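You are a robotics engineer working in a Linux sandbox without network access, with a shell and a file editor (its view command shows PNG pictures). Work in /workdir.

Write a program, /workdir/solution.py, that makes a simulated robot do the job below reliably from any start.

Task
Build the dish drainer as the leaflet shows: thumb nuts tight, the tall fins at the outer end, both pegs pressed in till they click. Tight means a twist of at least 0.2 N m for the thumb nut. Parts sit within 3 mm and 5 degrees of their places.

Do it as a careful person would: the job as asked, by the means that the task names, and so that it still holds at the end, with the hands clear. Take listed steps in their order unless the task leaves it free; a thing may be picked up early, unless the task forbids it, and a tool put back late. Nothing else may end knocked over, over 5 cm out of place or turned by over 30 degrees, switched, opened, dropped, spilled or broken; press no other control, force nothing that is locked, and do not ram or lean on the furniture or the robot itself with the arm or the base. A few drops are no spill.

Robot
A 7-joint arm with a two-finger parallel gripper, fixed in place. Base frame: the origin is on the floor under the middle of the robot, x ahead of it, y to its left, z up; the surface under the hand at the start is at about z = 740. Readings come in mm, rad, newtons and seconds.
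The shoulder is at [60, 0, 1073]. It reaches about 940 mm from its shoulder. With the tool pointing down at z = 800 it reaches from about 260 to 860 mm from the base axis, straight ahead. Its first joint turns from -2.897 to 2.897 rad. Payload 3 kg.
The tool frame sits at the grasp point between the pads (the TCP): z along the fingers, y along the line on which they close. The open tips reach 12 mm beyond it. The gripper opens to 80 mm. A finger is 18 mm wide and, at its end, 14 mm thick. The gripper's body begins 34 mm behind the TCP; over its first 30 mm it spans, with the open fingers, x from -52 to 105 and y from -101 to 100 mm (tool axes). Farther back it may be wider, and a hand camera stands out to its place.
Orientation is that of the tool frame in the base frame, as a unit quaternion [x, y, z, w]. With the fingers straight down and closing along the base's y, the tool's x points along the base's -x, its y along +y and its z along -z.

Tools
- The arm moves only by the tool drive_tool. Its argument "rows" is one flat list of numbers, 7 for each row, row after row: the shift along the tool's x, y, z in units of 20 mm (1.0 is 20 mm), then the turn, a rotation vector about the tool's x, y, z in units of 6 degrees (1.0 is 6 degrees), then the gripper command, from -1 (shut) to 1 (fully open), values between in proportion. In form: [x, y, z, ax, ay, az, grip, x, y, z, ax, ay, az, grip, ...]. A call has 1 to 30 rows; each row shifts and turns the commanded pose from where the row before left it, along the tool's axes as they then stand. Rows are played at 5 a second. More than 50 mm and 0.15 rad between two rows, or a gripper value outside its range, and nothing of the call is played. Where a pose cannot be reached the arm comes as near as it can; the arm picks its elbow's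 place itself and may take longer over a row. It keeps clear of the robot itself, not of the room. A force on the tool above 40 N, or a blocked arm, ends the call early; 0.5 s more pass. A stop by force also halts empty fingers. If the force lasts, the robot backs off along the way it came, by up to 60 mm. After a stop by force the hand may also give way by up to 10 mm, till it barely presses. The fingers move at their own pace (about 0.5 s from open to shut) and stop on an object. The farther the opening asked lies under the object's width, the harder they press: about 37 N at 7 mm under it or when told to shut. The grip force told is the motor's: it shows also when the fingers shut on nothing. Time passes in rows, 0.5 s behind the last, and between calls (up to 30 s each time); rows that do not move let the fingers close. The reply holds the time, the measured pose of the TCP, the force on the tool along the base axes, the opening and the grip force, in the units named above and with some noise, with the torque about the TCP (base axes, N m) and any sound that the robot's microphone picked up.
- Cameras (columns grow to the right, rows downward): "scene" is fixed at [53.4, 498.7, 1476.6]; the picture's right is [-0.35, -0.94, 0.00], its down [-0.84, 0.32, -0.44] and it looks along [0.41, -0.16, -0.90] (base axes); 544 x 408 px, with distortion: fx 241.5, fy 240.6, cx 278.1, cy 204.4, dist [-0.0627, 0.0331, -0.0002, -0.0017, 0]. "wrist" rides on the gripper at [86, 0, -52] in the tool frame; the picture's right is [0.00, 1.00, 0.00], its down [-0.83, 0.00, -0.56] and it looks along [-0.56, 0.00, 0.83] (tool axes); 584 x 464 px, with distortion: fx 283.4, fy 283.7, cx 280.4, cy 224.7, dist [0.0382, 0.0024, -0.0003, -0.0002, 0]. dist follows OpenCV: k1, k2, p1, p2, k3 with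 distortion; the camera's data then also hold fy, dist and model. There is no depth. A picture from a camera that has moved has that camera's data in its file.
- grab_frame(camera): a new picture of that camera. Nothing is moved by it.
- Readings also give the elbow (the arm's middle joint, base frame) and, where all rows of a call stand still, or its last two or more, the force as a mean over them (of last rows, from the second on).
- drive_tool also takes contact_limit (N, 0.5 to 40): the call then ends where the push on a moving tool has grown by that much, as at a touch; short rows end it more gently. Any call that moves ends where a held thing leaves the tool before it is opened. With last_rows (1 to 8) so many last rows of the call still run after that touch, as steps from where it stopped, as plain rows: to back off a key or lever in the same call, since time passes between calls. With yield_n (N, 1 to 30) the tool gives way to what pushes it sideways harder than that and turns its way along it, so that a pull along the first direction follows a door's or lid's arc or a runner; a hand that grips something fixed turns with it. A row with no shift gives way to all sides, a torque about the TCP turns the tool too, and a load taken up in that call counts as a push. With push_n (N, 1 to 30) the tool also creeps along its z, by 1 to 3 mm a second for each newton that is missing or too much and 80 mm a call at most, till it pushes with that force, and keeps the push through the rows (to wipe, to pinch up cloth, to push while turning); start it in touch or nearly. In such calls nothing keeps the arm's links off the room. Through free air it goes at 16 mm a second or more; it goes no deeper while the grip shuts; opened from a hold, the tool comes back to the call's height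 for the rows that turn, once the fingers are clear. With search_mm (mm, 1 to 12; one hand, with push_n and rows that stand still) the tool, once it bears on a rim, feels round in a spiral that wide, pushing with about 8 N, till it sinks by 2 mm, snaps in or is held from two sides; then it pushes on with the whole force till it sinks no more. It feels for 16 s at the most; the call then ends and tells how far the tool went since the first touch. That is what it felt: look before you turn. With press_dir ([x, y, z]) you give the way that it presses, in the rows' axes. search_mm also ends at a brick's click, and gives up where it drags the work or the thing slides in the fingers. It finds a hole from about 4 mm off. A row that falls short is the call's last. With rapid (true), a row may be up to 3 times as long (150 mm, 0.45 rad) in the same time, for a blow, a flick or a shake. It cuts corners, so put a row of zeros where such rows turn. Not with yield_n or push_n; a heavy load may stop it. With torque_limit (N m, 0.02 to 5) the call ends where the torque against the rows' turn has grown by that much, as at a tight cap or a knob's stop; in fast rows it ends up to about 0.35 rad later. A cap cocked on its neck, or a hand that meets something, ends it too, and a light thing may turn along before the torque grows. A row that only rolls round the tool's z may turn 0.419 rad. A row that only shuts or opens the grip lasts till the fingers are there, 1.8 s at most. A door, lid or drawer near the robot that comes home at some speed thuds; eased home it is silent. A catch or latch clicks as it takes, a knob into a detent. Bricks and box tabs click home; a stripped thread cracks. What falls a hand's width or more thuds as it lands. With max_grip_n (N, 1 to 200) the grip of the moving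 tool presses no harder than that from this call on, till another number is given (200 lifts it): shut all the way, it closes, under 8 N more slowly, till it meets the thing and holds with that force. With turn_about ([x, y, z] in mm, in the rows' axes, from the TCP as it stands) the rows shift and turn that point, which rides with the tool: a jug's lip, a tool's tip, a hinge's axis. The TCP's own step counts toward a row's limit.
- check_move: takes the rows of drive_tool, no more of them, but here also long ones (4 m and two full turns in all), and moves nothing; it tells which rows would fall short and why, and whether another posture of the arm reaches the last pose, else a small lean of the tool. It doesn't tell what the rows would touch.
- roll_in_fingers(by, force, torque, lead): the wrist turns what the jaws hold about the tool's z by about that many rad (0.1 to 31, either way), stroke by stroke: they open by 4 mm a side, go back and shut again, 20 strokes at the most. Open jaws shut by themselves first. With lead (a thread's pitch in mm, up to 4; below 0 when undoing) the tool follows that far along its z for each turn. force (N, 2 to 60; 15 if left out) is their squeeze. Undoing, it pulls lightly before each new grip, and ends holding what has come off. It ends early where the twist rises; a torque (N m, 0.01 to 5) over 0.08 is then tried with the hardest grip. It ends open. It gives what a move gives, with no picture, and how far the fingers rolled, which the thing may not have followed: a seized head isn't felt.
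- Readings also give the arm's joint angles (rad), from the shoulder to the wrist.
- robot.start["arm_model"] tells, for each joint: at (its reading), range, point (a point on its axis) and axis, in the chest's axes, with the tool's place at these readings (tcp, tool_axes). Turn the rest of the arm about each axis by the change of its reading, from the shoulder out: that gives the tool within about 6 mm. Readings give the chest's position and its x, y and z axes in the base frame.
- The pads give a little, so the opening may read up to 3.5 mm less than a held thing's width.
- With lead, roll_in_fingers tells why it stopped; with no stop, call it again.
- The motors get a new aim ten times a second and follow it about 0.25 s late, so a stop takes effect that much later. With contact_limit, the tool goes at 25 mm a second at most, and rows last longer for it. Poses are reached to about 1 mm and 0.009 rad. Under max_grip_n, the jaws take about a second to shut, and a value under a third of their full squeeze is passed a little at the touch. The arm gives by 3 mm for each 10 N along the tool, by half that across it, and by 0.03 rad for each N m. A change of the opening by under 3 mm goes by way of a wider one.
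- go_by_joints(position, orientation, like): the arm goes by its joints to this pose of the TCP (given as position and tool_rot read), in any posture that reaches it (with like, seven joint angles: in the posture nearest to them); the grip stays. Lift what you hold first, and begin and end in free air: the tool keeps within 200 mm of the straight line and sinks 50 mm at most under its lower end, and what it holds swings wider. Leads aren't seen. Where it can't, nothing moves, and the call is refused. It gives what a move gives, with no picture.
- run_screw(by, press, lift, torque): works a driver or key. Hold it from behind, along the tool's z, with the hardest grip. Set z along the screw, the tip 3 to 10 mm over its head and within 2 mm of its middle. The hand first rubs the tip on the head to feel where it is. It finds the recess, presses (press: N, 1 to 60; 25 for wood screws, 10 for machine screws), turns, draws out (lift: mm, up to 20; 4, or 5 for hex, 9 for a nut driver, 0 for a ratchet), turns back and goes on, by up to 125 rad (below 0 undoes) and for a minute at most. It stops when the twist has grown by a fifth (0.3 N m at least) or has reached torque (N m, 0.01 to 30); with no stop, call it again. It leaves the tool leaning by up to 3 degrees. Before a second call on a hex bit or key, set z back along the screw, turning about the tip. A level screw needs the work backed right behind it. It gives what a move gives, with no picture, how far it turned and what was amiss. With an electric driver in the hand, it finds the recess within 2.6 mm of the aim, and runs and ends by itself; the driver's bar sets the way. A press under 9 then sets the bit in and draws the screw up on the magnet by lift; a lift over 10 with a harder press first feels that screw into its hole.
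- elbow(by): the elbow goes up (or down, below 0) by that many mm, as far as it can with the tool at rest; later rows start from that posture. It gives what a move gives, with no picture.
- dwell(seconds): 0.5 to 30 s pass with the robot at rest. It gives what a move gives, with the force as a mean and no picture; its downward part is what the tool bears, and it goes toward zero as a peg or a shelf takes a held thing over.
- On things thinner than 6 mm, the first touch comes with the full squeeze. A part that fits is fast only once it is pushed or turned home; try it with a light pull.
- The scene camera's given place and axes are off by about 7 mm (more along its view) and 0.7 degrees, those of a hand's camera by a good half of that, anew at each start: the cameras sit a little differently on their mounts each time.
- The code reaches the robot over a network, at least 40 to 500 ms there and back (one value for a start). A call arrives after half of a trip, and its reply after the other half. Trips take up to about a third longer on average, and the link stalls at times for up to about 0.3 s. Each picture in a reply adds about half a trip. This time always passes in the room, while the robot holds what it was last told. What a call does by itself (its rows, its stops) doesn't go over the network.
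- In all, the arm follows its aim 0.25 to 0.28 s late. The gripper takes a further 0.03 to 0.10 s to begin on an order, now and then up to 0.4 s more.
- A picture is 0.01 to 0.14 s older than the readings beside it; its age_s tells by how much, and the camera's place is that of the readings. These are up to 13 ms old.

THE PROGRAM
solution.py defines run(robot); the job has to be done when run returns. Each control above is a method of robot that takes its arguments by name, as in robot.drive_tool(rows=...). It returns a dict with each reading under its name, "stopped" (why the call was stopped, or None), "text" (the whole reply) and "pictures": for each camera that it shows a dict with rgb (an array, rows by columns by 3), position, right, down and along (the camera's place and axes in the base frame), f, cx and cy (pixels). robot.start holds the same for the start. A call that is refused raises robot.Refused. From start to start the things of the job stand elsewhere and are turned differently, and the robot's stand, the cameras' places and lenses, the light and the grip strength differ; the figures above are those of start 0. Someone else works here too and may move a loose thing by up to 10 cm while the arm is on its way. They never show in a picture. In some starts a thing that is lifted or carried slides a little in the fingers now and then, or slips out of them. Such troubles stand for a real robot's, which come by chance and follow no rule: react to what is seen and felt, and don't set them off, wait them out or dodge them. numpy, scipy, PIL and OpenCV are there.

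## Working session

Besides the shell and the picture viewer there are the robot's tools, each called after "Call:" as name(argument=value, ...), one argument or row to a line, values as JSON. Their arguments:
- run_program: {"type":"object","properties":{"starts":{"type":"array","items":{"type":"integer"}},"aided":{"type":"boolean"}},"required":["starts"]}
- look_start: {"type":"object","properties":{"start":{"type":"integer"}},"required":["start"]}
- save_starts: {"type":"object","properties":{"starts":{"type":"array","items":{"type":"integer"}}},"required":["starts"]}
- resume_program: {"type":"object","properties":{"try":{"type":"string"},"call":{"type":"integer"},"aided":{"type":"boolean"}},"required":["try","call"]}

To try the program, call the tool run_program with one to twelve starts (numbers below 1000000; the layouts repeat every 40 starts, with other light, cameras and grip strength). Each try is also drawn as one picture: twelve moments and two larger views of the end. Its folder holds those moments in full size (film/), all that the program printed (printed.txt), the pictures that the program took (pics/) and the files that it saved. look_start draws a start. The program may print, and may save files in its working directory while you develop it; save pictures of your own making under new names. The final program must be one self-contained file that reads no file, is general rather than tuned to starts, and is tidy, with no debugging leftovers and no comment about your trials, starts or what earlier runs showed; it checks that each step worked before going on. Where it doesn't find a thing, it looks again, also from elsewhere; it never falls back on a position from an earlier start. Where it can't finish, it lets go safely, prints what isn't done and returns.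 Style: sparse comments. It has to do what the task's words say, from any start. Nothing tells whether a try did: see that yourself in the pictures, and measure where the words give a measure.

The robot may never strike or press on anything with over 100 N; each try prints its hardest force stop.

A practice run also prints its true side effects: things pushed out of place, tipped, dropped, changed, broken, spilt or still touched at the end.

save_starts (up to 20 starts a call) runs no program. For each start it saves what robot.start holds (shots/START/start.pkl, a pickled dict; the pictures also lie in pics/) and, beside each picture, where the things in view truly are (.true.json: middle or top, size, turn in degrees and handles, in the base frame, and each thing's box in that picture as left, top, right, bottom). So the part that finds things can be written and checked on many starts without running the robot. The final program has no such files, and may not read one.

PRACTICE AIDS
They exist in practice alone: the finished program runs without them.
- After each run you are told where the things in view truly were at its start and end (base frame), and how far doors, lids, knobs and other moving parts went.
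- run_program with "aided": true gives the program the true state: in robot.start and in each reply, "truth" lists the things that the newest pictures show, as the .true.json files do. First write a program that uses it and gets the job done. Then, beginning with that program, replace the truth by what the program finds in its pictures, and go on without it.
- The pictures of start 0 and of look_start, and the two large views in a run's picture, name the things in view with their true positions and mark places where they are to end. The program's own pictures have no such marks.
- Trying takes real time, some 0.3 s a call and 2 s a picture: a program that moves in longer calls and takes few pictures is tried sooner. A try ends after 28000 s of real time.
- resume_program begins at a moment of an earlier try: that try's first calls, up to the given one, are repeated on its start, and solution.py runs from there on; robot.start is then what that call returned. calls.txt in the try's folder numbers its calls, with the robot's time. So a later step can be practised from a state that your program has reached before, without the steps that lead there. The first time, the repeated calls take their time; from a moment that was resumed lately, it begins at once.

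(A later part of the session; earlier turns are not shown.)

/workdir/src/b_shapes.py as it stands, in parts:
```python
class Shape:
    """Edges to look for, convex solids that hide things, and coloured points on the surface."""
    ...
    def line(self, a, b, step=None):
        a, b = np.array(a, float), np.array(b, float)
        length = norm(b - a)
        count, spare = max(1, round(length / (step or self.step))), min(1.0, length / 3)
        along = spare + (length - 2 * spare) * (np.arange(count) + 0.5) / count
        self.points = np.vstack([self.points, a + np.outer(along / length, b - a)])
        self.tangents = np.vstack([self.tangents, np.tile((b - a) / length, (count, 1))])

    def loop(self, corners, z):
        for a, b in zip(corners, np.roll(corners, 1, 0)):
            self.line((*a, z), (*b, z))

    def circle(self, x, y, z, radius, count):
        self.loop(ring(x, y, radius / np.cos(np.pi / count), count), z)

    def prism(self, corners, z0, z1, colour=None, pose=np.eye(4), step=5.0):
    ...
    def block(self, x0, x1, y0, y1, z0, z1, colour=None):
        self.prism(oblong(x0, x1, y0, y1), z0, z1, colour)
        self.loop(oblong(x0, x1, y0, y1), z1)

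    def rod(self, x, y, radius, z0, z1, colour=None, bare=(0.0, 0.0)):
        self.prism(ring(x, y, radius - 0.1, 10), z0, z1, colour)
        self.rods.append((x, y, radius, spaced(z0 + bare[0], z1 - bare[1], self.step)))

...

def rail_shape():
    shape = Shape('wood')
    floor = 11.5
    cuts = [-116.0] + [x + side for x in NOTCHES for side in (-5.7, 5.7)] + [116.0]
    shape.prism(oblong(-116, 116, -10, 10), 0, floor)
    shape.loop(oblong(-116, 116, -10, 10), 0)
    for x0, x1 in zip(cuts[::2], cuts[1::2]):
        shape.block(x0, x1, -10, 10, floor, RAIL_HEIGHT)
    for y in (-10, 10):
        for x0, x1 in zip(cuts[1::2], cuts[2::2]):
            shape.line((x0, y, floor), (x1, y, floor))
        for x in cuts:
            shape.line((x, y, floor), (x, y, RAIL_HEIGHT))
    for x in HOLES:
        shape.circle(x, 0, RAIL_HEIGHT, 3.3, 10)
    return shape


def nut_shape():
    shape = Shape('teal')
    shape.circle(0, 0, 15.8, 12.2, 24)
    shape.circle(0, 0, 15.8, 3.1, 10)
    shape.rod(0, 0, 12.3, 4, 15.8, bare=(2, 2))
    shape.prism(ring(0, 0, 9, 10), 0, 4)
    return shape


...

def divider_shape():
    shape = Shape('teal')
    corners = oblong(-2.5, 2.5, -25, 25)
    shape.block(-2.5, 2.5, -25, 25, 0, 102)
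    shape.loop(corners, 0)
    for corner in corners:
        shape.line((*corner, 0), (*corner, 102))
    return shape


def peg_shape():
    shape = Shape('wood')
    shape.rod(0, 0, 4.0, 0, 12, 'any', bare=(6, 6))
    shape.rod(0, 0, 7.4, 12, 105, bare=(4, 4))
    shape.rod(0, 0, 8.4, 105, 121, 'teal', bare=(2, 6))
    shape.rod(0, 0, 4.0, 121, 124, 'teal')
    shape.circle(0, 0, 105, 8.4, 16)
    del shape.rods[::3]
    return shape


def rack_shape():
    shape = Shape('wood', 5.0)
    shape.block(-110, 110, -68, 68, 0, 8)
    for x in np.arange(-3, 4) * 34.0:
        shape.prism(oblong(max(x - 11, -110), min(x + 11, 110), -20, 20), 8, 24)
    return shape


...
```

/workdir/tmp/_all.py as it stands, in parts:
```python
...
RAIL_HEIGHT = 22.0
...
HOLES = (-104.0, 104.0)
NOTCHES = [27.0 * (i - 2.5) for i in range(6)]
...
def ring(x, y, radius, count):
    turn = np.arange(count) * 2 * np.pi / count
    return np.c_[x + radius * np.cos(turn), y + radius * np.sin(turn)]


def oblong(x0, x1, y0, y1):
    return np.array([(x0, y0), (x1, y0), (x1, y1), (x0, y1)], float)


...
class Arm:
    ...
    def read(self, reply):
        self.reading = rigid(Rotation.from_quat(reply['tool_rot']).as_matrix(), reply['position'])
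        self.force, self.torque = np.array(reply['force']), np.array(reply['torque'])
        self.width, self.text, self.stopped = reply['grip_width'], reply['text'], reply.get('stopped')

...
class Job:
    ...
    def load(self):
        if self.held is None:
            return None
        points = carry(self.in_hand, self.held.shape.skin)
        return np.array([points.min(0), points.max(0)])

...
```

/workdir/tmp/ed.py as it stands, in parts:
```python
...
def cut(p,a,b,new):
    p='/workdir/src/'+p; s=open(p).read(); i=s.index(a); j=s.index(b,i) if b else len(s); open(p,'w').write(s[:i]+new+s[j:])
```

```bash
cd /workdir && cat src/f_arm.py src/g_plan.py
```

```text
WRIST_RANGE = (-112.0, 202.0)


def to_polar(tool):
    """Azimuth, radius, height, turn of the wrist, and the tool's lean on two axes."""
    out = tool[:3, 3] - SHOULDER
    axes = (frame(yaw=-heading(out)) @ tool @ HAND_DOWN)[:3, :3]
    lean = np.cross(UP, axes[:, 2])
    lean *= angle(UP, axes[:, 2]) / max(norm(lean), 1e-9)
    turn = heading(Rotation.from_rotvec(-lean, degrees=True).apply(axes[:, 0]))
    return np.array([heading(out), norm(out[:2]), tool[2, 3], (turn + 135) % 360 - 135, *lean[:2]])


def from_polar(azimuth, radius, height, turn, side=0.0, inward=0.0):
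    return (frame(*SHOULDER[:2], yaw=azimuth) @ twist([radius, 0, height, side, inward, 0])
            @ frame(yaw=turn) @ HAND_DOWN)


def posture(tool):
    """Where the elbow and the two wrist joints are for this pose; None if it is out of reach."""
    if not WRIST_RANGE[0] <= to_polar(tool)[3] <= WRIST_RANGE[1]:
        return None
    fingers = tool[:3, 2]
    hub = tool[:3, 3] - 207 * fingers
    out = hub - SHOULDER - fingers * ((hub - SHOULDER) @ fingers)
    wrist = hub - 88 * out / norm(out)
    line = wrist - SHOULDER
    span = norm(line)
    if not 225 < span < 711:
        return None
    above = UP - line * line[2] / span ** 2
    along = (326.6 ** 2 - 392.8 ** 2 + span ** 2) / (2 * span)
    elbow = SHOULDER + line / span * along + above / norm(above) * np.sqrt(326.6 ** 2 - along ** 2)
    if angle(wrist - elbow, -out) - 90 < -16 or out[:2] @ (hub - SHOULDER)[:2] < 0:
        return None
    return elbow, wrist, hub


class Arm:
    """Moves the tool through poses given in the frame in which the pictures are measured."""

    def __init__(self, robot):
        self.robot = robot
        self.read(robot.start)
        self.see(robot.start)
        self.aim, self.doubt, self.opening = self.pose, 1.0, self.width

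    def read(self, reply):
        self.reading = rigid(Rotation.from_quat(reply['tool_rot']).as_matrix(), reply['position'])
        self.force, self.torque = np.array(reply['force']), np.array(reply['torque'])
        self.width, self.text, self.stopped = reply['grip_width'], reply['text'], reply.get('stopped')

    def see(self, reply):
        view = View(reply['pictures']['wrist'], self.width)
        self.bias = view.tool[:3, 3] - self.reading[:3, 3]
        return view

    def look(self):
        return self.see(self.robot.grab_frame(camera='wrist'))

    @property
    def pose(self):
        return shifted(self.reading, self.bias)

    def play(self, rows, **options):
        grip = float(np.clip(self.opening / 40 - 1, -1, 1))
        for first in range(0, len(rows), 30):
            flat = [float(value) for row in rows[first:first + 30] for value in (*row, grip)]
            self.read(self.robot.drive_tool(rows=flat, **options))
            if self.stopped and "row's line" in self.stopped:
                self.aim = shifted(self.aim, UP * (self.pose[2, 3] - self.aim[2, 3]))
                return False
            if self.stopped or 'push_n' in options:
                self.aim = self.pose
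                return not self.stopped
        # Each stop scatters a little, so the commanded pose is estimated from several of them.
        steps = 20 * norm(np.array(rows)[:, :3], axis=1)
        self.doubt += (0.003 * steps.sum()) ** 2 + 0.02
        if steps.any() and norm(self.force) < 2.5:
            gain = self.doubt / (self.doubt + 0.36 + (0.035 * steps.max()) ** 2)
            error = np.clip(untwist(inv(self.aim) @ self.pose), -4, 4)
            self.aim = self.aim @ twist(error * np.repeat([gain, 0.15], 3))
            self.doubt *= 1 - gain
        return True

    def go(self, *poses, step=45.0, turn=8.0, still=0, **options):
        """Goes through the poses in straight lines; False if the move was stopped."""
        rows = []
        for pose in poses:
            way = untwist(inv(self.aim) @ pose)
            count = int(max(1, np.ceil(norm(way[:3]) / step), np.ceil(norm(way[3:]) / turn)))
            for i in range(count):
                shift = Rotation.from_rotvec(-way[3:] * i / count, degrees=True).apply(way[:3])
                rows.append(np.r_[shift / 20, way[3:] / 6] / count)
            self.aim = pose
        return self.play(rows + [np.zeros(6)] * still, **options)

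    def rise(self, by, **options):
        return self.go(shifted(self.aim, by * UP), **options)

    def jaws(self, opening):
        self.opening = opening
        self.play([np.zeros(6)])


def gap(points, boxes):
    """The least distance between the points and the boxes; negative if a point is inside."""
    points = points[((points > boxes.min((0, 1)) - 30) & (points < boxes.max((0, 1)) + 30)).all(1)]
    out = abs(points[:, None] - boxes.mean(1)) - (boxes[:, 1] - boxes[:, 0]) / 2
    return (norm(np.maximum(out, 0), axis=2) + np.minimum(out.max(2), 0)).min(initial=30.0)


def lowest(tool, boxes):
    return tool[2, 3] + (boxes * tool[2, :3]).min(1).sum(1).min()


class Room:
    """The free space around the known parts, leaving out the one that is handled."""

    def __init__(self, scene, without=None):
        self.table = scene.table
        self.cloud = np.vstack([np.zeros((0, 3))]
                               + [part.skin for part in scene.parts if part is not without])
        self.cloud = self.cloud[self.cloud[:, 2] > scene.table + 2]
        self.tall = self.cloud[self.cloud[:, 2] > scene.table + 60]

    def gaps(self, tool, opening, load=None):
        """The room left to the fingers and the load, and to the rest of the hand and the arm."""
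        joints = posture(tool)
        if joints is None:
            return -99.0, -99.0
        points = carry(inv(tool), self.cloud)
        folded = np.c_[points[:, 0], abs(points[:, 1]) + FLARE * np.clip(points[:, 2] + 6, -25, 0),
                       points[:, 2]]
        finger = np.array([[(-9, opening / 2, -36), (9, opening / 2 + 14, 12)]])
        floor = min(lowest(tool, finger), lowest(tool, finger * (1, -1, 1))) - self.table
        near = min(gap(folded, finger), floor + 2)
        if load is not None:
            near = min(near, gap(points, load[None]), lowest(tool, load[None]) - self.table)
        elbow, wrist, hub = joints
        arm = min(norm(self.tall - joint, axis=1).min(initial=999) - 70
                  for joint in (hub, wrist, 0.8 * wrist + 0.2 * elbow, 0.6 * wrist + 0.4 * elbow))
        return near, min(gap(points, BODY_BOXES), lowest(tool, BODY_BOXES) - self.table, arm)

    def crowding(self, tool, opening, rise):
        """A cost for the lack of room on the way straight down to this pose."""
        cost = 0.0
        for height in (0, rise, rise / 2, rise / 5):
            fingers, body = self.gaps(shifted(tool, height * UP), opening)
            if fingers < 0.3 or body < 3:
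                return np.inf
            cost = max(cost, 6 * ramp(fingers, 5, 0) ** 2 + 6 * ramp(body, 22, 0) ** 2)
        return cost

    def route(self, start, goal, opening, load=None):
        """Poses that swing round the robot, as low as the things on the way allow."""
        a, b = to_polar(start), to_polar(goal)
        best, most = None, -np.inf
        for extra, radius in sorted(itertools.product(range(0, 281, 35), (900, 680, 560, 440)),
                                    key=lambda way: way[0] - way[1] / 4):
            stops = [a, a.copy(), b.copy(), b]
            for stop in stops[1:3]:
                stop[1:3] = min(stop[1], radius), max(a[2], b[2]) + extra
            poses = []
            for p, q in zip(stops, stops[1:]):
                length = norm((q - p)[:3] * (np.radians(max(p[1], q[1])), 1, 1))
                count = int(np.ceil(max(length / 42, norm((q - p)[3:] + (q - p)[0] * np.eye(3)[0]) / 7.5)))
                poses += [from_polar(*(p + (q - p) * (i + 1) / count)) for i in range(count)]
            spare = np.inf
            for pose in poses:
                near = min(norm(pose[:3, 3] - end[:3, 3]) for end in (start, goal))
                spare = min(spare, min(self.gaps(pose, opening, load)) - min(20, 2 + near / 4))
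                if spare <= most:
                    break
            if spare >= 0:
                return poses or [goal]
            if spare > most:
                best, most = poses, spare
        return best if most > -15 else None


class Grip:
    """A way to hold a part: the tool's pose in the part's frame, and the part's width there."""

    def __init__(self, place, yaw, pitch, width, play, cost=0.0):
        self.pose = frame(*place, yaw=yaw, pitch=pitch) @ HAND_DOWN
        self.width, self.opening, self.cost = width, width + play, cost + abs(pitch) / 8


def tip_drop(pitch):
    return 12 * np.cos(np.radians(pitch)) + 9 * np.sin(np.radians(abs(pitch)))


def grips(kind):
    flat, round_ = (0, 180), range(0, 360, 15)
    pitches = (0, 12, -12, 24, -24, 36, -36)
    if kind == 'rail':
        ways = [Grip((x, 0, 3.5 + tip_drop(pitch)), yaw, pitch, 20, play, abs(x) / 25 + cost)
                for x in (0, 27, -27, 54, -54, 84, -84) for yaw in flat for pitch in pitches
                for play, cost in ((14, 0), (6, 1.5))]
    elif kind == 'nut':
        ways = [Grip((0, 0, 3 + tip_drop(pitch)), yaw, pitch, 24.5, play, abs(pitch) / 4 + cost)
                for yaw in round_ for pitch in pitches for play, cost in ((13, 0), (6, 1.5))]
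    elif kind.endswith('fin'):
        height = SHAPES[kind].high[2]
        ways = [Grip((0, 0, height - depth + 12), yaw + 90, pitch, 10, 8, cost)
                for yaw in flat for pitch in pitches for depth, cost in ((15 if height > 80 else 12, 0),)]
    elif kind == 'holder':
        ways = [Grip((x, 0, 70), yaw, pitch, 58, 18, abs(x) / 20)
                for x in (0, 25, -25) for yaw in flat for pitch in pitches]
    elif kind == 'divider':
        ways = [Grip((0, 0, 94), yaw + 90, pitch, 5, 14) for yaw in flat for pitch in pitches]
    else:
        ways = [Grip((0, 0, 112), yaw, pitch, 16.8, 14, abs(pitch) / 4)
                for yaw in round_ for pitch in pitches]
    own = SHAPES[kind].skin
    return sorted((way for way in ways if gap(carry(inv(way.pose), own), BODY_BOXES) > 4),
                  key=lambda way: way.cost)
```

```bash
cd /workdir && cat src/h_job.py src/x_common.py src/y_dev.py build.py tmp/lib.py tmp/ed.py
```

```text
ENGAGE = {'rail': STUD_HEIGHT, 'nut': 11.0, 'tall fin': 21.0, 'short fin': 21.0, 'holder': 9.0,
          'divider': 80.0, 'peg': 12.0}


def endings(seat, kind):
    """The poses in which a part may be let go so that it comes to rest on its seat, with costs."""
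    leans = [(0, 0), (3, 1), (5, 2), (7, 3), (9, 4), (11, 4)] if kind == 'short fin' else [(0, 0)]
    return [(seat @ frame(z=16 + early, pitch=lean) @ frame(z=-16, yaw=yaw), lean / 4)
            for lean, early in leans for yaw in range(0, 360, 15 if kind in ('nut', 'peg') else 180)]


class Job:
    def __init__(self, robot):
        self.arm, self.scene = Arm(robot), Scene()
        self.slab = self.held = self.in_hand = None

    def load(self):
        if self.held is None:
            return None
        points = carry(self.in_hand, self.held.shape.skin)
        return np.array([points.min(0), points.max(0)])

    def travel(self, goal):
        arm = self.arm
        poses = Room(self.scene, self.held).route(arm.aim, goal, max(arm.opening, arm.width), self.load())
        if poses is None:
            raise Failed('no way')
        return arm.go(*poses, step=49, turn=8.5, still=1)

    def look(self):
        view = self.arm.look()
        if self.held:
            self.held.pose = view.tool @ self.in_hand
        return view

    def choose(self, part, seat, rise):
        room = Room(self.scene, part)
        best, least, known = None, np.inf, {}

        def crowding(tool, opening, rise):
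            key = (*np.round(tool[:3].ravel(), 2) + 0.0, opening)
            if key not in known:
                known[key] = room.crowding(tool, opening, rise)
            return known[key]

        for grip in grips(part.kind):
            if grip.cost >= least:
                break
            tool = part.pose @ grip.pose
            cost = grip.cost + abs(to_polar(tool)[3]) / 400 + crowding(tool, grip.opening, rise)
            if cost < least and seat is not None:
                cost += min(crowding(self.slab.pose @ end @ grip.pose, grip.width + 3, 60) + extra
                            for end, extra in endings(seat, part.kind))
            if cost < least:
                best, least = grip, cost
        return best

    def measure(self, part, view):
        self.scene.search(part, [view], part.pose, (5, 5, 0, 0, 0, 0 if part.kind in ('nut', 'peg') else 2))
        self.scene.fit(part, [view], part.pose, ON_TABLE)
        return self.scene.support(part, [view])

    def pick(self, part, seat, rise=70):
        arm = self.arm
        grip = self.choose(part, seat, rise)
        print('grip', part.kind, untwist(grip.pose @ HAND_DOWN).round(), grip.opening)
        arm.opening = max(grip.opening, 50)
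        self.travel(shifted(part.pose @ grip.pose, rise * UP))
        view = self.look()
        before = part.pose
        print(' seen', self.measure(part, view), untwist(inv(before) @ part.pose).round(1))
        tool = part.pose @ grip.pose
        above = part.skin[:, 2].max() + 18 - tool[2, 3]
        arm.opening = grip.opening
        arm.go(shifted(tool, above * UP), step=15)
        arm.go(tool, step=4, contact_limit=6)
        arm.jaws(0)
        self.held, self.in_hand = part, inv(arm.pose) @ part.pose
        print(' width', arm.width, arm.force, untwist(inv(tool) @ arm.pose).round(1))
        arm.rise(25, step=8)
        arm.rise(rise - 25, step=25)
        print(' lifted', arm.width, arm.force)
        return grip

    def measure_held(self, view):
        part, scene = self.held, self.scene
        scene.search(part, [view], view.tool, (4, 0, 4, 0, 4, 0))
        scene.fit(part, [view], view.tool, IN_HAND, reaches=(6, 4, 3, 2))
        new = inv(view.tool) @ part.pose
        print(' in hand', untwist(new @ inv(self.in_hand)).round(2), scene.support(part, [view]))
        self.in_hand = new

    def measure_slab(self, view):
        before = self.slab.pose
        self.scene.fit(self.slab, [view], before, np.array([0.3, 0.3, 0.02, 0.01, 0.01, 0.1]))
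        print(' slab', untwist(inv(before) @ self.slab.pose).round(2), self.scene.support(self.slab, [view]))
        for part in self.scene.parts:
            if part.seat is not None:
                part.pose = self.slab.pose @ inv(before) @ part.pose

    def bring(self, seat, opening):
        arm, part = self.arm, self.held
        room = Room(self.scene, part)
        engage = ENGAGE[part.kind]
        seat, _ = min(endings(seat, part.kind), key=lambda end: (
            room.crowding(self.slab.pose @ end[0] @ inv(self.in_hand), opening, engage + 25) + end[1]
            + abs(to_polar(self.slab.pose @ end[0] @ inv(self.in_hand))[3]) / 400))
        print(' ending', untwist(seat).round(1), room.gaps(self.slab.pose @ seat @ inv(self.in_hand), opening))
        self.travel(shifted(self.slab.pose @ seat @ inv(self.in_hand), (engage + 30) * UP))
        view = self.look()
        self.measure_held(view)
        self.measure_slab(view)
        return seat

    def insert(self, seat, limit=10, extra=2):
        arm, part = self.arm, self.held
        engage = ENGAGE[part.kind]
        tool = self.slab.pose @ seat @ inv(self.in_hand)
        for height in (12, 7, 4):
            arm.go(shifted(tool, (engage + height) * UP), step=6, turn=2)
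        print(' above', untwist(inv(tool) @ arm.pose).round(2), arm.force)
        arm.go(shifted(tool, -extra * UP), step=2, contact_limit=limit)
        print(' down', untwist(inv(tool) @ arm.pose).round(2), arm.force, arm.stopped)

    def release(self, seat, opening, rise=60):
        arm, part = self.arm, self.held
        arm.jaws(opening)
        part.seat, part.pose, self.held = seat, self.slab.pose @ seat, None
        arm.rise(20, step=8)
        arm.rise(rise - 20, step=25, still=1)
        view = self.look()
        self.scene.fit(part, [view], part.pose, np.array([3, 3, 3, 1, 1, 3.]))
        print(' placed', untwist(inv(self.slab.pose @ seat) @ part.pose).round(2), self.scene.support(part, [view]))
        part.pose = self.slab.pose @ seat


KINDS={'drainer slab':'slab','notched rail':'rail','tall plate fin':'tall fin','short plate fin':'short fin','cutlery holder':'holder','cutlery divider':'divider','drying peg':'peg','thumb nut':'nut','peg holder':'stand','fin holder':'rack'}
def true_parts(things):
    out=[]
    for t in things:
        k=KINDS.get(t['name'])
        if k: out.append(Part(k,frame(t['centre'][0],t['centre'][1],t['foot_top_z'][0]+(17 if k=='slab' else 0),t.get('yaw',0))))
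    return out
def overlay(scene,view,parts=None,k=2):
    im=cv2.resize(view.rgb[:,:,::-1].astype(np.uint8),None,fx=k,fy=k,interpolation=cv2.INTER_CUBIC)
    for part in (scene.parts if parts is None else parts):
        _,px,n=scene.outline(part,view)
        if not len(px): continue
        off,st=view.nearest_edges(px,n,2)
        for p,o,s in zip(px,off,st):
            cv2.circle(im,tuple(int(a) for a in np.round((p*k+(k-1)/2)*16)),10*k,(0,255,0) if abs(o)<1 and s>2.5 else (255,0,255),-1,cv2.LINE_AA,4)
    return im[::-1,::-1].copy()
import pickle,base64,zlib
np.set_printoptions(suppress=True,precision=2,linewidth=200)
class Spy:
    def __init__(s,robot): s.r=robot; s.start=robot.start; s.Refused=robot.Refused; s.n=0; s.last=robot.start; s.truth=robot.start.get('truth',[])
    def __getattr__(s,name):
        f=getattr(s.r,name)
        def call(**kw):
            o=f(**kw); s.n+=1
            if 'position' in o: s.last=o
            if 'truth' in o: s.truth=o['truth']
            s.reply=o
            return o
        return call
def dump(job,name):
    st=dict(mount=job.scene.mount,table=job.scene.table,parts=[(p.kind,p.pose,p.seat) for p in job.scene.parts],held=job.scene.parts.index(job.held) if job.held else None,in_hand=job.in_hand,opening=job.arm.opening,bias=job.arm.bias,aim=job.arm.aim)
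    pickle.dump(st,open(name+'.state','wb')); print('== state',name,'call',job.arm.robot.n+BASE)
def restore(job,st):
    job.scene.mount,job.scene.table=st['mount'],st['table']; job.scene.parts=[]
    for k,p,s in st['parts']:
        q=Part(k,p); q.seat=s; job.scene.parts.append(q)
    job.slab=job.scene.of('slab')[0]; job.held=None if st['held'] is None else job.scene.parts[st['held']]; job.in_hand=st['in_hand']; job.arm.opening=st['opening']; job.arm.bias=st['bias']; job.arm.aim=st['aim']
_see=Arm.see
def see(self,reply):
    if 'wrist' not in (reply.get('pictures') or {}): self.bias=np.zeros(3); return
    return _see(self,reply)
Arm.see=see
_look=Job.look
def look(self):
    v=_look(self); r=self.arm.robot; n=r.n+BASE
    pickle.dump({**r.last,**r.reply,'mount':self.scene.mount,'parts':[(p.kind,p.pose,p.seat) for p in self.scene.parts],'held':self.scene.parts.index(self.held) if self.held else None},open('p%03d.pkl'%n,'wb'))
    return v
Job.look=look
BASE=0; STATE=None
import sys,glob,base64
# build.py [tail.py [state file, base call]]
src=''.join(open(f).read() for f in sorted(glob.glob('/workdir/src/[a-w]_*.py')))
if len(sys.argv)>1:
    src+=open('/workdir/src/x_common.py').read()+open('/workdir/src/y_dev.py').read()
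    if len(sys.argv)>2: src+='STATE=pickle.loads(base64.b64decode(%r)); BASE=%d\n'%(base64.b64encode(open(sys.argv[2],'rb').read()),int(sys.argv[3]))
    src+=open(sys.argv[1]).read()
open('/workdir/solution.py','w').write(src.rstrip()+'\n')
compile(src,'solution.py','exec')
import glob,pickle,time,sys,os
_src=''.join(open(f).read() for f in sorted(glob.glob('/workdir/src/[a-w]_*.py')))
open('/workdir/tmp/_all.py','w').write(_src)
exec(compile(_src,'/workdir/tmp/_all.py','exec'))
np.set_printoptions(suppress=True,precision=2,linewidth=200)
exec(open('/workdir/src/x_common.py').read())
def load(f):
    o=pickle.load(open(f,'rb')); v=View(o['pictures']['wrist'],o['grip_width']); v.o=o; return v
STARTS=(0,1,3,4,8,10,12,22,24,30,32,38)
def survey(s): return [load(f'/workdir/runs/009_start{s}/{n}.pkl') for n in 'v0 v1 v2 v3 v4 v5 c0 c1 c2 c3'.split()]
def truths(views):
    seen={}
    for v in views:
        for t in v.o.get('truth',[]): seen[(t['name'],tuple(t['centre']))]=t
    return list(seen.values())
def sub(p,a,b,c=1):
    p='/workdir/src/'+p; s=open(p).read(); assert a in s,(p,a); open(p,'w').write(s.replace(a,b) if c==0 else s.replace(a,b,c))
def cut(p,a,b,new):
    p='/workdir/src/'+p; s=open(p).read(); i=s.index(a); j=s.index(b,i) if b else len(s); open(p,'w').write(s[:i]+new+s[j:])
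```

```bash
cd /workdir && cat tmp/e1.py tmp/e4.py tmp/e6.py tmp/e7.py; ls tmp; cat tmp/ov.py tmp/zoom.py tmp/show.py tmp/pr.sh
```

```text
def aided_survey(job):
    arm,sc=job.arm,job.scene; r=arm.robot; seen={}
    def note():
        for t in r.truth: seen[(t['name'],tuple(t['centre']))]=t
    note(); c=np.array([t for t in seen.values() if 'slab' in t['name']][0]['centre'],float); az=heading(c-SHOULDER); c[2]=757
    V=[]
    def view(p):
        job.travel(p); V.append(job.look()); note()
    def at(yaw,pitch,dist):
        R=frame(yaw=yaw,pitch=-pitch)@HAND_DOWN; C=R@CAMERA_MOUNT
        view(shifted(R,c-dist*(C[:3,2]-0.15*C[:3,1])-C[:3,3]))
    view(from_polar(az-35,440,1090,0,0,10)); at(az-70,-5,280); at(az,-28,270); at(az,18,270); at(az+70,-5,280); view(from_polar(az+35,440,1090,0,0,10))
    sc.parts=true_parts(list(seen.values())); job.slab=sc.of('slab')[0]
    sc.fit(job.slab,V,job.slab.pose,np.array([10,10,10,.01,.01,5]),reaches=(12,10,8,6,4,3,2,2),calibrate=True)
    sc.table=job.slab.pose[2,3]-17
    print([p.kind for p in sc.parts], untwist(inv(CAMERA_MOUNT)@sc.mount))
    return V
def run(robot):
    job=Job(Spy(robot)); aided_survey(job); sc=job.scene
    sc.parts.append(Part('leaflet',frame(595.7,533,740,36)))
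    if not sc.of('rack'): sc.parts.append(Part('rack',frame(181.8,737.8,740,-56.5)))
    if not sc.of('stand'): sc.parts.append(Part('stand',frame(583,167,740,-51)))
    dump(job,'survey')
    for rail,y in zip(sc.of('rail'),(-45,45)):
        seat=frame(RAIL_MIDDLE,y)
        job.pick(rail,job.slab.pose@seat)
        seat=job.bring(seat,26); job.insert(seat); job.release(seat,30)
    dump(job,'rails')
def run(robot):
    job=Job(Spy(robot)); restore(job,STATE); sc=job.scene; arm=job.arm; arm.aim=arm.pose
    def show(tag): print(tag,(arm.pose[:3,3]-job.slab.pose[:3,3]).round(1),'rel %.0f'%to_polar(arm.pose)[3],arm.force,arm.torque[2],arm.width,job.arm.robot.last['grip_force'],(arm.stopped or '')[:40])
    def roll(by,step=24,**kw):
        n=int(np.ceil(abs(by)/step)); arm.aim=arm.aim@frame(yaw=by)
        return arm.play([np.r_[0,0,0,0,0,by/n/6]]*n,**kw)
    room=Room(sc,job.held); az,r,z,rel,_,_=to_polar(arm.pose)
    print([(t,round(min(room.gaps(from_polar(az,r,z-8,t),33)[1],30))) for t in range(-110,201,15)])
    c=job.slab.pose@frame(*STUDS[1]); az,r=to_polar(c)[:2]; z0=z
    arm.go(shifted(arm.aim,-1.0*UP)); roll(35,step=8); show('first')
    total=35
    for i in range(15):
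        arm.jaws(34); roll(-(65-to_polar(arm.aim)[3])); arm.go(from_polar(az,r,z0-1.5*total/360,65)); arm.opening=0; arm.play([np.zeros(6)],max_grip_n=9)
        ok=roll(170,step=23.9,torque_limit=0.1); total+=65-to_polar(arm.pose)[3]; show('stroke %d %d'%(i,total))
        if not ok: break
    print(arm.stopped)
    arm.jaws(34); arm.go(from_polar(az,r,to_polar(arm.pose)[2],65)); dump(job,'nut_down'); arm.opening=0; arm.play([np.zeros(6)],max_grip_n=200); show('grip')
    for i in range(14): roll(2); show('tight')
    print(arm.text)
    arm.jaws(36); arm.rise(50); job.look()
def run(robot):
    job=Job(Spy(robot)); restore(job,STATE); sc=job.scene; arm=job.arm; arm.aim=arm.pose
    def search(seat,n=8):
        tool=job.slab.pose@seat@inv(job.in_hand)
        if arm.pose[2,3]-tool[2,3]>2.5:
            arm.go(shifted(tool,-2*UP),step=2,contact_limit=6); print(' again',untwist(inv(tool)@arm.pose))
        if arm.pose[2,3]-tool[2,3]>2.5:
            arm.play([np.zeros(6)]*5,push_n=n,search_mm=3,press_dir=[float(v) for v in arm.aim[:3,:3].T@-UP])
            print(' search',untwist(inv(tool)@arm.pose),arm.force,arm.stopped,arm.robot.last.get('the tool went since the first touch'))
    def do(part,seat,op,rise=60):
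        job.pick(part,seat,rise=rise)
        end=job.bring(seat,op); job.insert(end,limit=6); search(end); job.look(); job.release(seat@frame(yaw=heading(end[:3,0])),op)
    key=lambda p:norm(p.middle-job.slab.middle)
    for fin,x in zip(sorted(sc.of('tall fin'),key=key)+sorted(sc.of('short fin'),key=key),NOTCHES):
        do(fin,frame(RAIL_MIDDLE+x,0,0.9),13.5); dump(job,'fin%d'%x)
    do(sc.of('holder')[0],frame(*FRAME),70); dump(job,'holder')
    do(sc.of('divider')[0],frame(*FRAME,3),20); dump(job,'divider')
def run(robot):
    job=Job(Spy(robot)); restore(job,STATE); sc=job.scene; arm=job.arm; arm.aim=arm.pose
    sc.parts.append(Part('peg',frame(618,124,746)))
    for peg,xy in zip(sc.of('peg'),SOCKETS):
        seat=frame(*xy,-12)
        job.pick(peg,seat,rise=60)
        end=job.bring(seat,26); job.insert(end,limit=5); job.look()
        tool=job.slab.pose@end@inv(job.in_hand)
        for i in range(12):
            arm.rise(-1.3,step=0.7); print('  press',(arm.pose[:3,3]-tool[:3,3]),arm.force,arm.stopped,{k:v for k,v in arm.robot.last.items() if k not in robot.start and k not in('truth','stopped') and 'joints' not in k})
            if arm.force[2]>28: break
        dump(job,'pressed'); job.look()
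        job.release(end,26)
        print([(t['centre'],t['foot_top_z']) for t in arm.robot.truth if 'drying' in t['name']])
_all.py
base.py
collect_tail.py
d0.png
d1.png
d10.png
d11.png
d12.png
d13.png
d14.png
d2.png
d3.png
d4.png
d5.png
d6.png
d7.png
d8.png
d9.png
e1.py
e2.py
e3.py
e4.py
e5.py
e6.py
e7.py
ed.py
f0.png
f1.png
f2.png
f3.png
f4.png
gt.pkl
h0.png
h1.png
h2.png
h3.png
h4.png
h5.png
lay.py
lay0.png
lay20.png
lib.py
m0.png
m12.png
m18.png
m2.py
m24.png
m3.py
m30.png
m36.png
m6.png
m_slab.py
meas.py
mont.py
n0.png
n1.png
n2.png
n3.png
n4.png
n5.png
ortho.py
ov.py
p0.png
p1.png
p2.png
p3.png
p4.png
pr.sh
q1.py
q2.py
r0.png
r1.png
r1.py
r2.png
r3.png
r4.png
r5.png
r6.png
refine.py
show.py
t1.py
v.png
v2.png
v3.png
v4.png
v5.png
x_slab.pkl
zoom.py
exec(open('/workdir/tmp/lib.py').read())
# ov.py out cols scale files...
def scene_of(v):
    sc=Scene(); sc.mount=v.o['mount']
    for k,p,s in v.o['parts']:
        q=Part(k,p); q.seat=s; sc.parts.append(q)
    sc.table=sc.of('slab')[0].pose[2,3]-17 if sc.of('slab') else 740
    return sc
if __name__=='__main__':
    out,cols,k=sys.argv[1],int(sys.argv[2]),float(sys.argv[3]); ims=[]
    for f in sys.argv[4:]:
        v=load(f); im=cv2.resize(overlay(scene_of(v),v,[] if 'RAW' in os.environ else None),None,fx=k/2,fy=k/2,interpolation=cv2.INTER_AREA)
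        cv2.putText(im,f.split('/')[-1][:-4],(3,16),0,0.55,(0,0,255),2); ims.append(im)
    while len(ims)%cols: ims.append(np.zeros_like(ims[0]))
    cv2.imwrite(out,np.vstack([np.hstack(ims[i:i+cols]) for i in range(0,len(ims),cols)]))
exec(open('/workdir/tmp/ov.py').read().split("if __name__")[0])
# zoom.py out k u0 u1 v0 v1 files (flipped coordinates)
out,k=sys.argv[1],int(sys.argv[2]);u0,u1,v0,v1=map(int,sys.argv[3:7]);ims=[]
for f in sys.argv[7:]:
    V=load(f); sc=scene_of(V); im=overlay(sc,V,[] if 'RAW' in os.environ else [sc.parts[V.o['held']]] if V.o['held'] is not None else None,k=k)[k*v0:k*v1,k*u0:k*u1].copy()
    cv2.putText(im,f.split('/')[-1][:-4],(3,16),0,0.55,(0,0,255),2); ims.append(im)
cv2.imwrite(out,np.hstack(ims))
import sys,pickle,cv2,numpy as np
# usage: show.py out cols scale files...
out,cols,sc=sys.argv[1],int(sys.argv[2]),float(sys.argv[3])
ims=[]
for f in sys.argv[4:]:
    if f.endswith('.pkl'):
        p=pickle.load(open(f,'rb'))['pictures']; im=p.get('wrist',p.get('scene'))['rgb'][:,:,::-1].copy()
    else: im=cv2.imread(f)
    if "FLIP" in __import__("os").environ: im=im[::-1,::-1].copy()
    im=cv2.resize(im,None,fx=sc,fy=sc,interpolation=cv2.INTER_CUBIC if sc>1 else cv2.INTER_AREA)
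    cv2.putText(im,f.split('/')[-1][:-4],(3,16),0,0.55,(0,0,255),2)
    if ims: im=cv2.resize(im,ims[0].shape[1::-1])
    ims.append(im)
while len(ims)%cols: ims.append(np.zeros_like(ims[0]))
cv2.imwrite(out,np.vstack([np.hstack(ims[i:i+cols]) for i in range(0,len(ims),cols)]))
sed -e 's/np.float64//g; s/stopped in row/row/; s/: the force on the tool changed.*//; s/\(\.[0-9][0-9]\)[0-9]*/\1/g' runs/$1/printed.txt
```

View /workdir/start0/pics/000_scene.png

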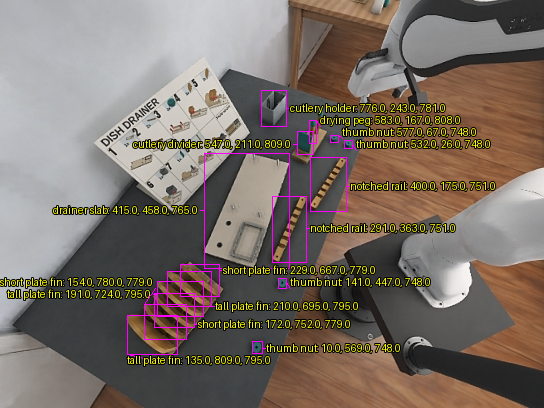

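```bash
cd /workdir && FLIP=1 python3 tmp/show.py tmp/v.png 3 0.9 runs/009_start12/v{0,1,2,3,4,5}.pkl && FLIP=1 python3 tmp/show.py tmp/v2.png 3 0.9 runs/009_start{0,1,3,4,8,10}/v2.pkl; cat tmp/lay.py | head -30; python3 - <<'E'
import json
print(json.dumps(json.load(open('/workdir/shots/0/pics/000_scene.true.json')))[:2500])
E
```

```text
import json, numpy as np, cv2
tiles=[]
for s in range(40):
    d=json.load(open(f'shots/{s}/pics/000_scene.true.json'))['things']
    im=np.full((330,330,3),255,np.uint8)
    def P(x,y): return (int(230-y/4.5),int(260-x/4.5))
    for r in (300,500,700,860): cv2.circle(im,P(0,0),int(r/4.5),(220,220,220),1)
    for t in d:
        c=t['centre'];a=np.radians(t['yaw']);R=np.array([[np.cos(a),-np.sin(a)],[np.sin(a),np.cos(a)]])
        pts=[P(*(R@np.array([sx*t['size'][0]/2,sy*t['size'][1]/2])+c[:2])) for sx,sy in((1,1),(1,-1),(-1,-1),(-1,1))]
        col={'dra':(0,0,0),'not':(0,128,255),'tal':(0,0,255),'sho':(255,0,255),'thu':(128,128,0),'cut':(255,0,0),'dry':(0,160,0)}.get(t['name'][:3],(0,255,0))
        cv2.polylines(im,[np.array(pts)],True,col,1)
        if t['name'][:3]=='dra': cv2.line(im,P(*c[:2]),P(*(R@[150,0]+c[:2])),col)
    cv2.putText(im,str(s),(5,20),0,0.6,(0,0,255),2)
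    tiles.append(im[50:])
    cv2.putText(tiles[-1],str(s),(5,20),0,0.6,(0,0,255),2)
for k in (0,20):
    cv2.imwrite(f'tmp/lay{k}.png',np.vstack([np.hstack(tiles[k+i*5:k+i*5+5]) for i in range(4)]))
{"time_s": 0.0, "things": [{"name": "drainer slab", "centre": [415.0, 458.0, 765.0], "size": [390.0, 160.0, 50.0], "yaw": 143.0, "tilt": 0, "foot_top_z": [740.0, 790.0], "box": [204, 153, 289, 268]}, {"name": "notched rail", "centre": [291.0, 363.0, 751.0], "size": [228.0, 20.0, 22.0], "yaw": 136.0, "tilt": 0, "foot_top_z": [740.0, 762.0], "box": [272, 196, 306, 262]}, {"name": "notched rail", "centre": [400.0, 175.0, 751.0], "size": [228.0, 20.0, 22.0], "yaw": 127.0, "tilt": 0, "foot_top_z": [740.0, 762.0], "box": [310, 157, 346, 211]}, {"name": "tall plate fin", "centre": [135.0, 809.0, 795.0], "size": [10.0, 132.0, 95.0], "yaw": -56.0, "tilt": 0, "foot_top_z": [748.0, 843.0], "box": [127, 315, 177, 354]}, {"name": "tall plate fin", "centre": [191.0, 724.0, 795.0], "size": [10.0, 132.0, 95.0], "yaw": -56.0, "tilt": 0, "foot_top_z": [748.0, 843.0], "box": [157, 281, 203, 316]}, {"name": "tall plate fin", "centre": [210.0, 695.0, 795.0], "size": [10.0, 132.0, 95.0], "yaw": -56.0, "tilt": 0, "foot_top_z": [748.0, 843.0], "box": [167, 271, 211, 306]}, {"name": "short plate fin", "centre": [154.0, 780.0, 779.0], "size": [10.0, 132.0, 62.0], "yaw": -56.0, "tilt": 0, "foot_top_z": [748.0, 810.0], "box": [144, 304, 186, 339]}, {"name": "short plate fin", "centre": [172.0, 752.0, 779.0], "size": [10.0, 132.0, 62.0], "yaw": -56.0, "tilt": 0, "foot_top_z": [748.0, 810.0], "box": [154, 293, 194, 327]}, {"name": "short plate fin", "centre": [229.0, 667.0, 779.0], "size": [10.0, 132.0, 62.0], "yaw": -56.0, "tilt": 0, "foot_top_z": [748.0, 810.0], "box": [180, 264, 219, 296]}, {"name": "cutlery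 holder", "centre": [776.0, 243.0, 781.0], "size": [100.0, 58.0, 82.0], "yaw": -51.0, "tilt": 0, "foot_top_z": [740.0, 822.0], "box": [261, 90, 286, 126]}, {"name": "cutlery divider", "centre": [547.0, 211.0, 809.0], "size": [5.0, 50.0, 102.0], "yaw": -51.0, "tilt": 0, "foot_top_z": [758.0, 860.0], "box": [297, 131, 313, 154]}, {"name": "thumb nut", "centre": [141.0, 447.0, 748.0], "size": [25.0, 25.0, 16.0], "yaw": -35.0, "tilt": 0, "foot_top_z": [740.0, 755.0], "box": [278, 278, 286, 288]}, {"name": "thumb nut", "centre": [10.0, 569.0, 748.0], "size": [25.0, 25.0, 16.0], "yaw": 104.0, "tilt": 0, "foot_top_z": [740.0, 755.0], "box": [252, 341, 262, 353]}, {"name": "thumb nut", "centre": [577.0, 67.0, 748.0], "size": [25.0, 25.0, 16.0], "yaw": 40.0, "tilt": 0, "foot_top_z": [740.0, 755.0], "box": [330, 135, 338, 142]}, {"name": "thumb nut", "centre": [532.0, 26.0, 748.0], "size":
```

View /workdir/tmp/v.png

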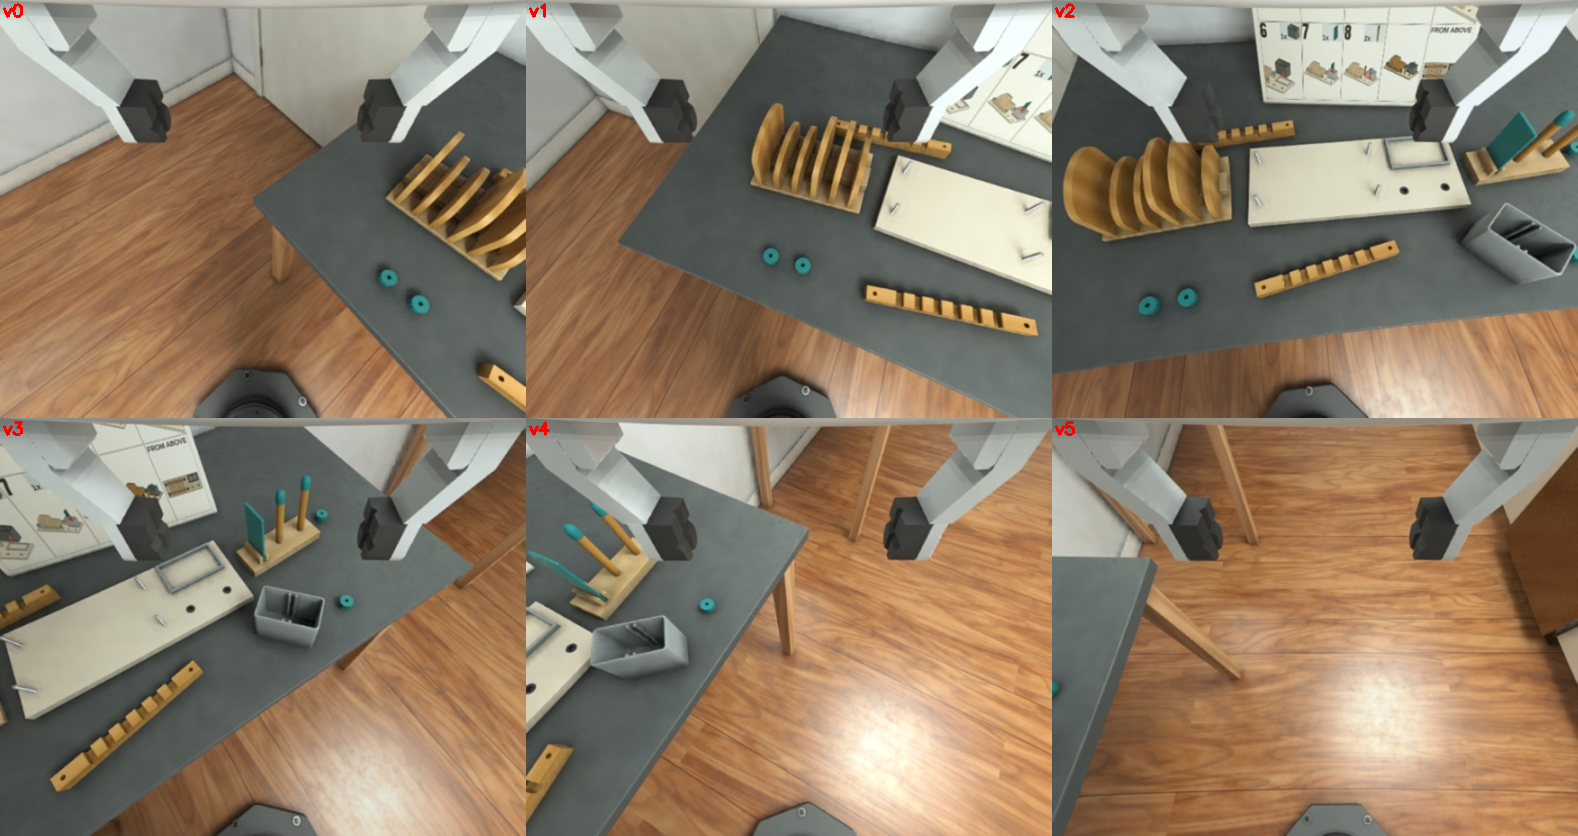

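View /workdir/tmp/v2.png

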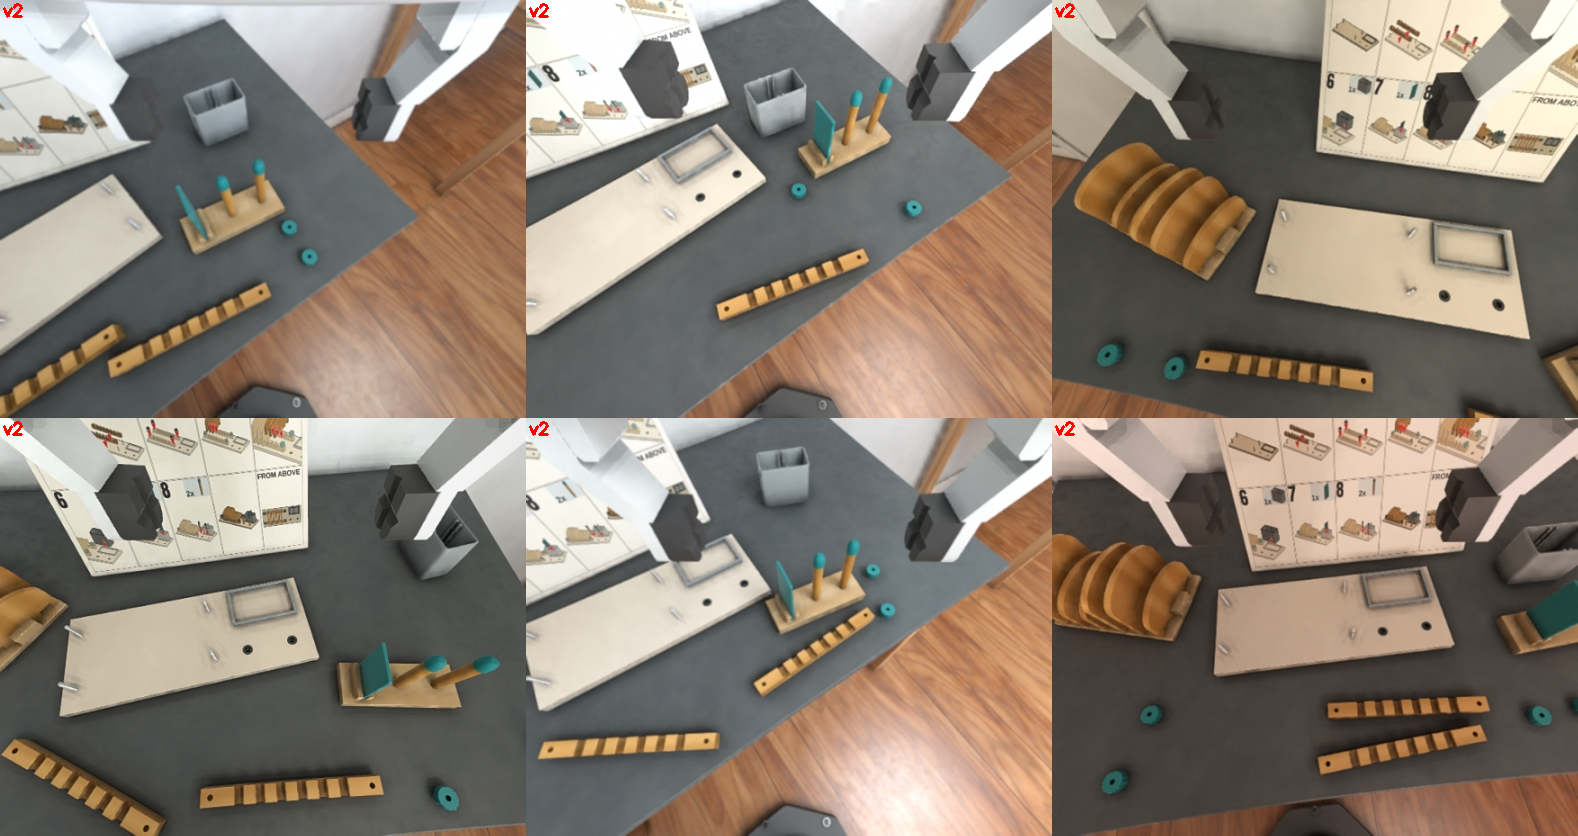

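```bash
cd /workdir && cat > tmp/u1.py <<'E'
exec(open('/workdir/tmp/ed.py').read())
cut('b_shapes.py','def rail_shape','def nut_shape','''def rail_shape():
    shape = Shape('wood')
    floor = 12.2
    cuts = [-115.5] + [x + side for x in NOTCHES for side in (-5.5, 5.5)] + [115.5]
    shape.prism(oblong(-115.5, 115.5, -10, 10), 0, floor)
    shape.loop(oblong(-115.5, 115.5, -10, 10), 0)
    for x0, x1 in zip(cuts[::2], cuts[1::2]):
        shape.block(x0, x1, -10, 10, floor, RAIL_HEIGHT)
    for y in (-10, 10):
        for x0, x1 in zip(cuts[1::2], cuts[2::2]):
            shape.line((x0, y, floor), (x1, y, floor))
        for x in cuts:
            shape.line((x, y, floor), (x, y, RAIL_HEIGHT))
    for x in HOLES:
        shape.circle(x, 0, RAIL_HEIGHT, 3.2, 10)
    return shape


''')
cut('b_shapes.py','def divider_shape','def rack_shape','''def divider_shape():
    shape = Shape('teal')
    corners = oblong(-2.5, 2.5, -25, 25)
    shape.prism(corners, 0, 102)
    for z in (0, 102):
        for side in (-1, 1):
            shape.line((2.5 * side, -25, z), (2.5 * side, 25, z))
            shape.line((-2.5, 25 * side, z), (2.5, 25 * side, z), step=1.0)
    for corner in corners:
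        shape.line((*corner, 0), (*corner, 102))
    return shape


def peg_shape():
    shape = Shape('wood')
    shape.prism(ring(0, 0, 4.1, 10), 0, 12, 'any')
    shape.rod(0, 0, 7.5, 12, 104.4, bare=(4, 4))
    shape.rod(0, 0, 8.47, 104.4, 119, 'teal', bare=(2, 3))
    shape.prism(ring(0, 0, 3.5, 10), 119, 124.2, 'teal')
    for z, radius in ((0, 4.2), (12, 7.5), (104.4, 8.47)):
        shape.circle(0, 0, z, radius, 16)
    return shape


''')
E
python3 tmp/u1.py; cat > tmp/c1.py <<'E'
exec(open('/workdir/tmp/lib.py').read())
gt=pickle.load(open('/workdir/tmp/gt.pkl','rb')); print(type(gt[0]),[type(a) for a in gt[0]] , str(gt[0])[:300])
E
python3 tmp/c1.py
```

```text
<class 'tuple'> [<class 'numpy.ndarray'>, <class 'list'>] (array([[ -0.  ,  -0.83,  -0.56,  89.32],
       [  1.  ,  -0.  ,  -0.  ,  -5.57],
       [  0.  ,  -0.56,   0.83, -56.95],
       [  0.  ,   0.  ,   0.  ,   1.  ]]), [('slab', array([[ -0.8 ,  -0.6 ,  -0.  , 414.77],
       [  0.6 ,  -0.8 ,  -0.  , 457.51],
       [  0.  ,  -0.  ,   1.  , 756.81],
```

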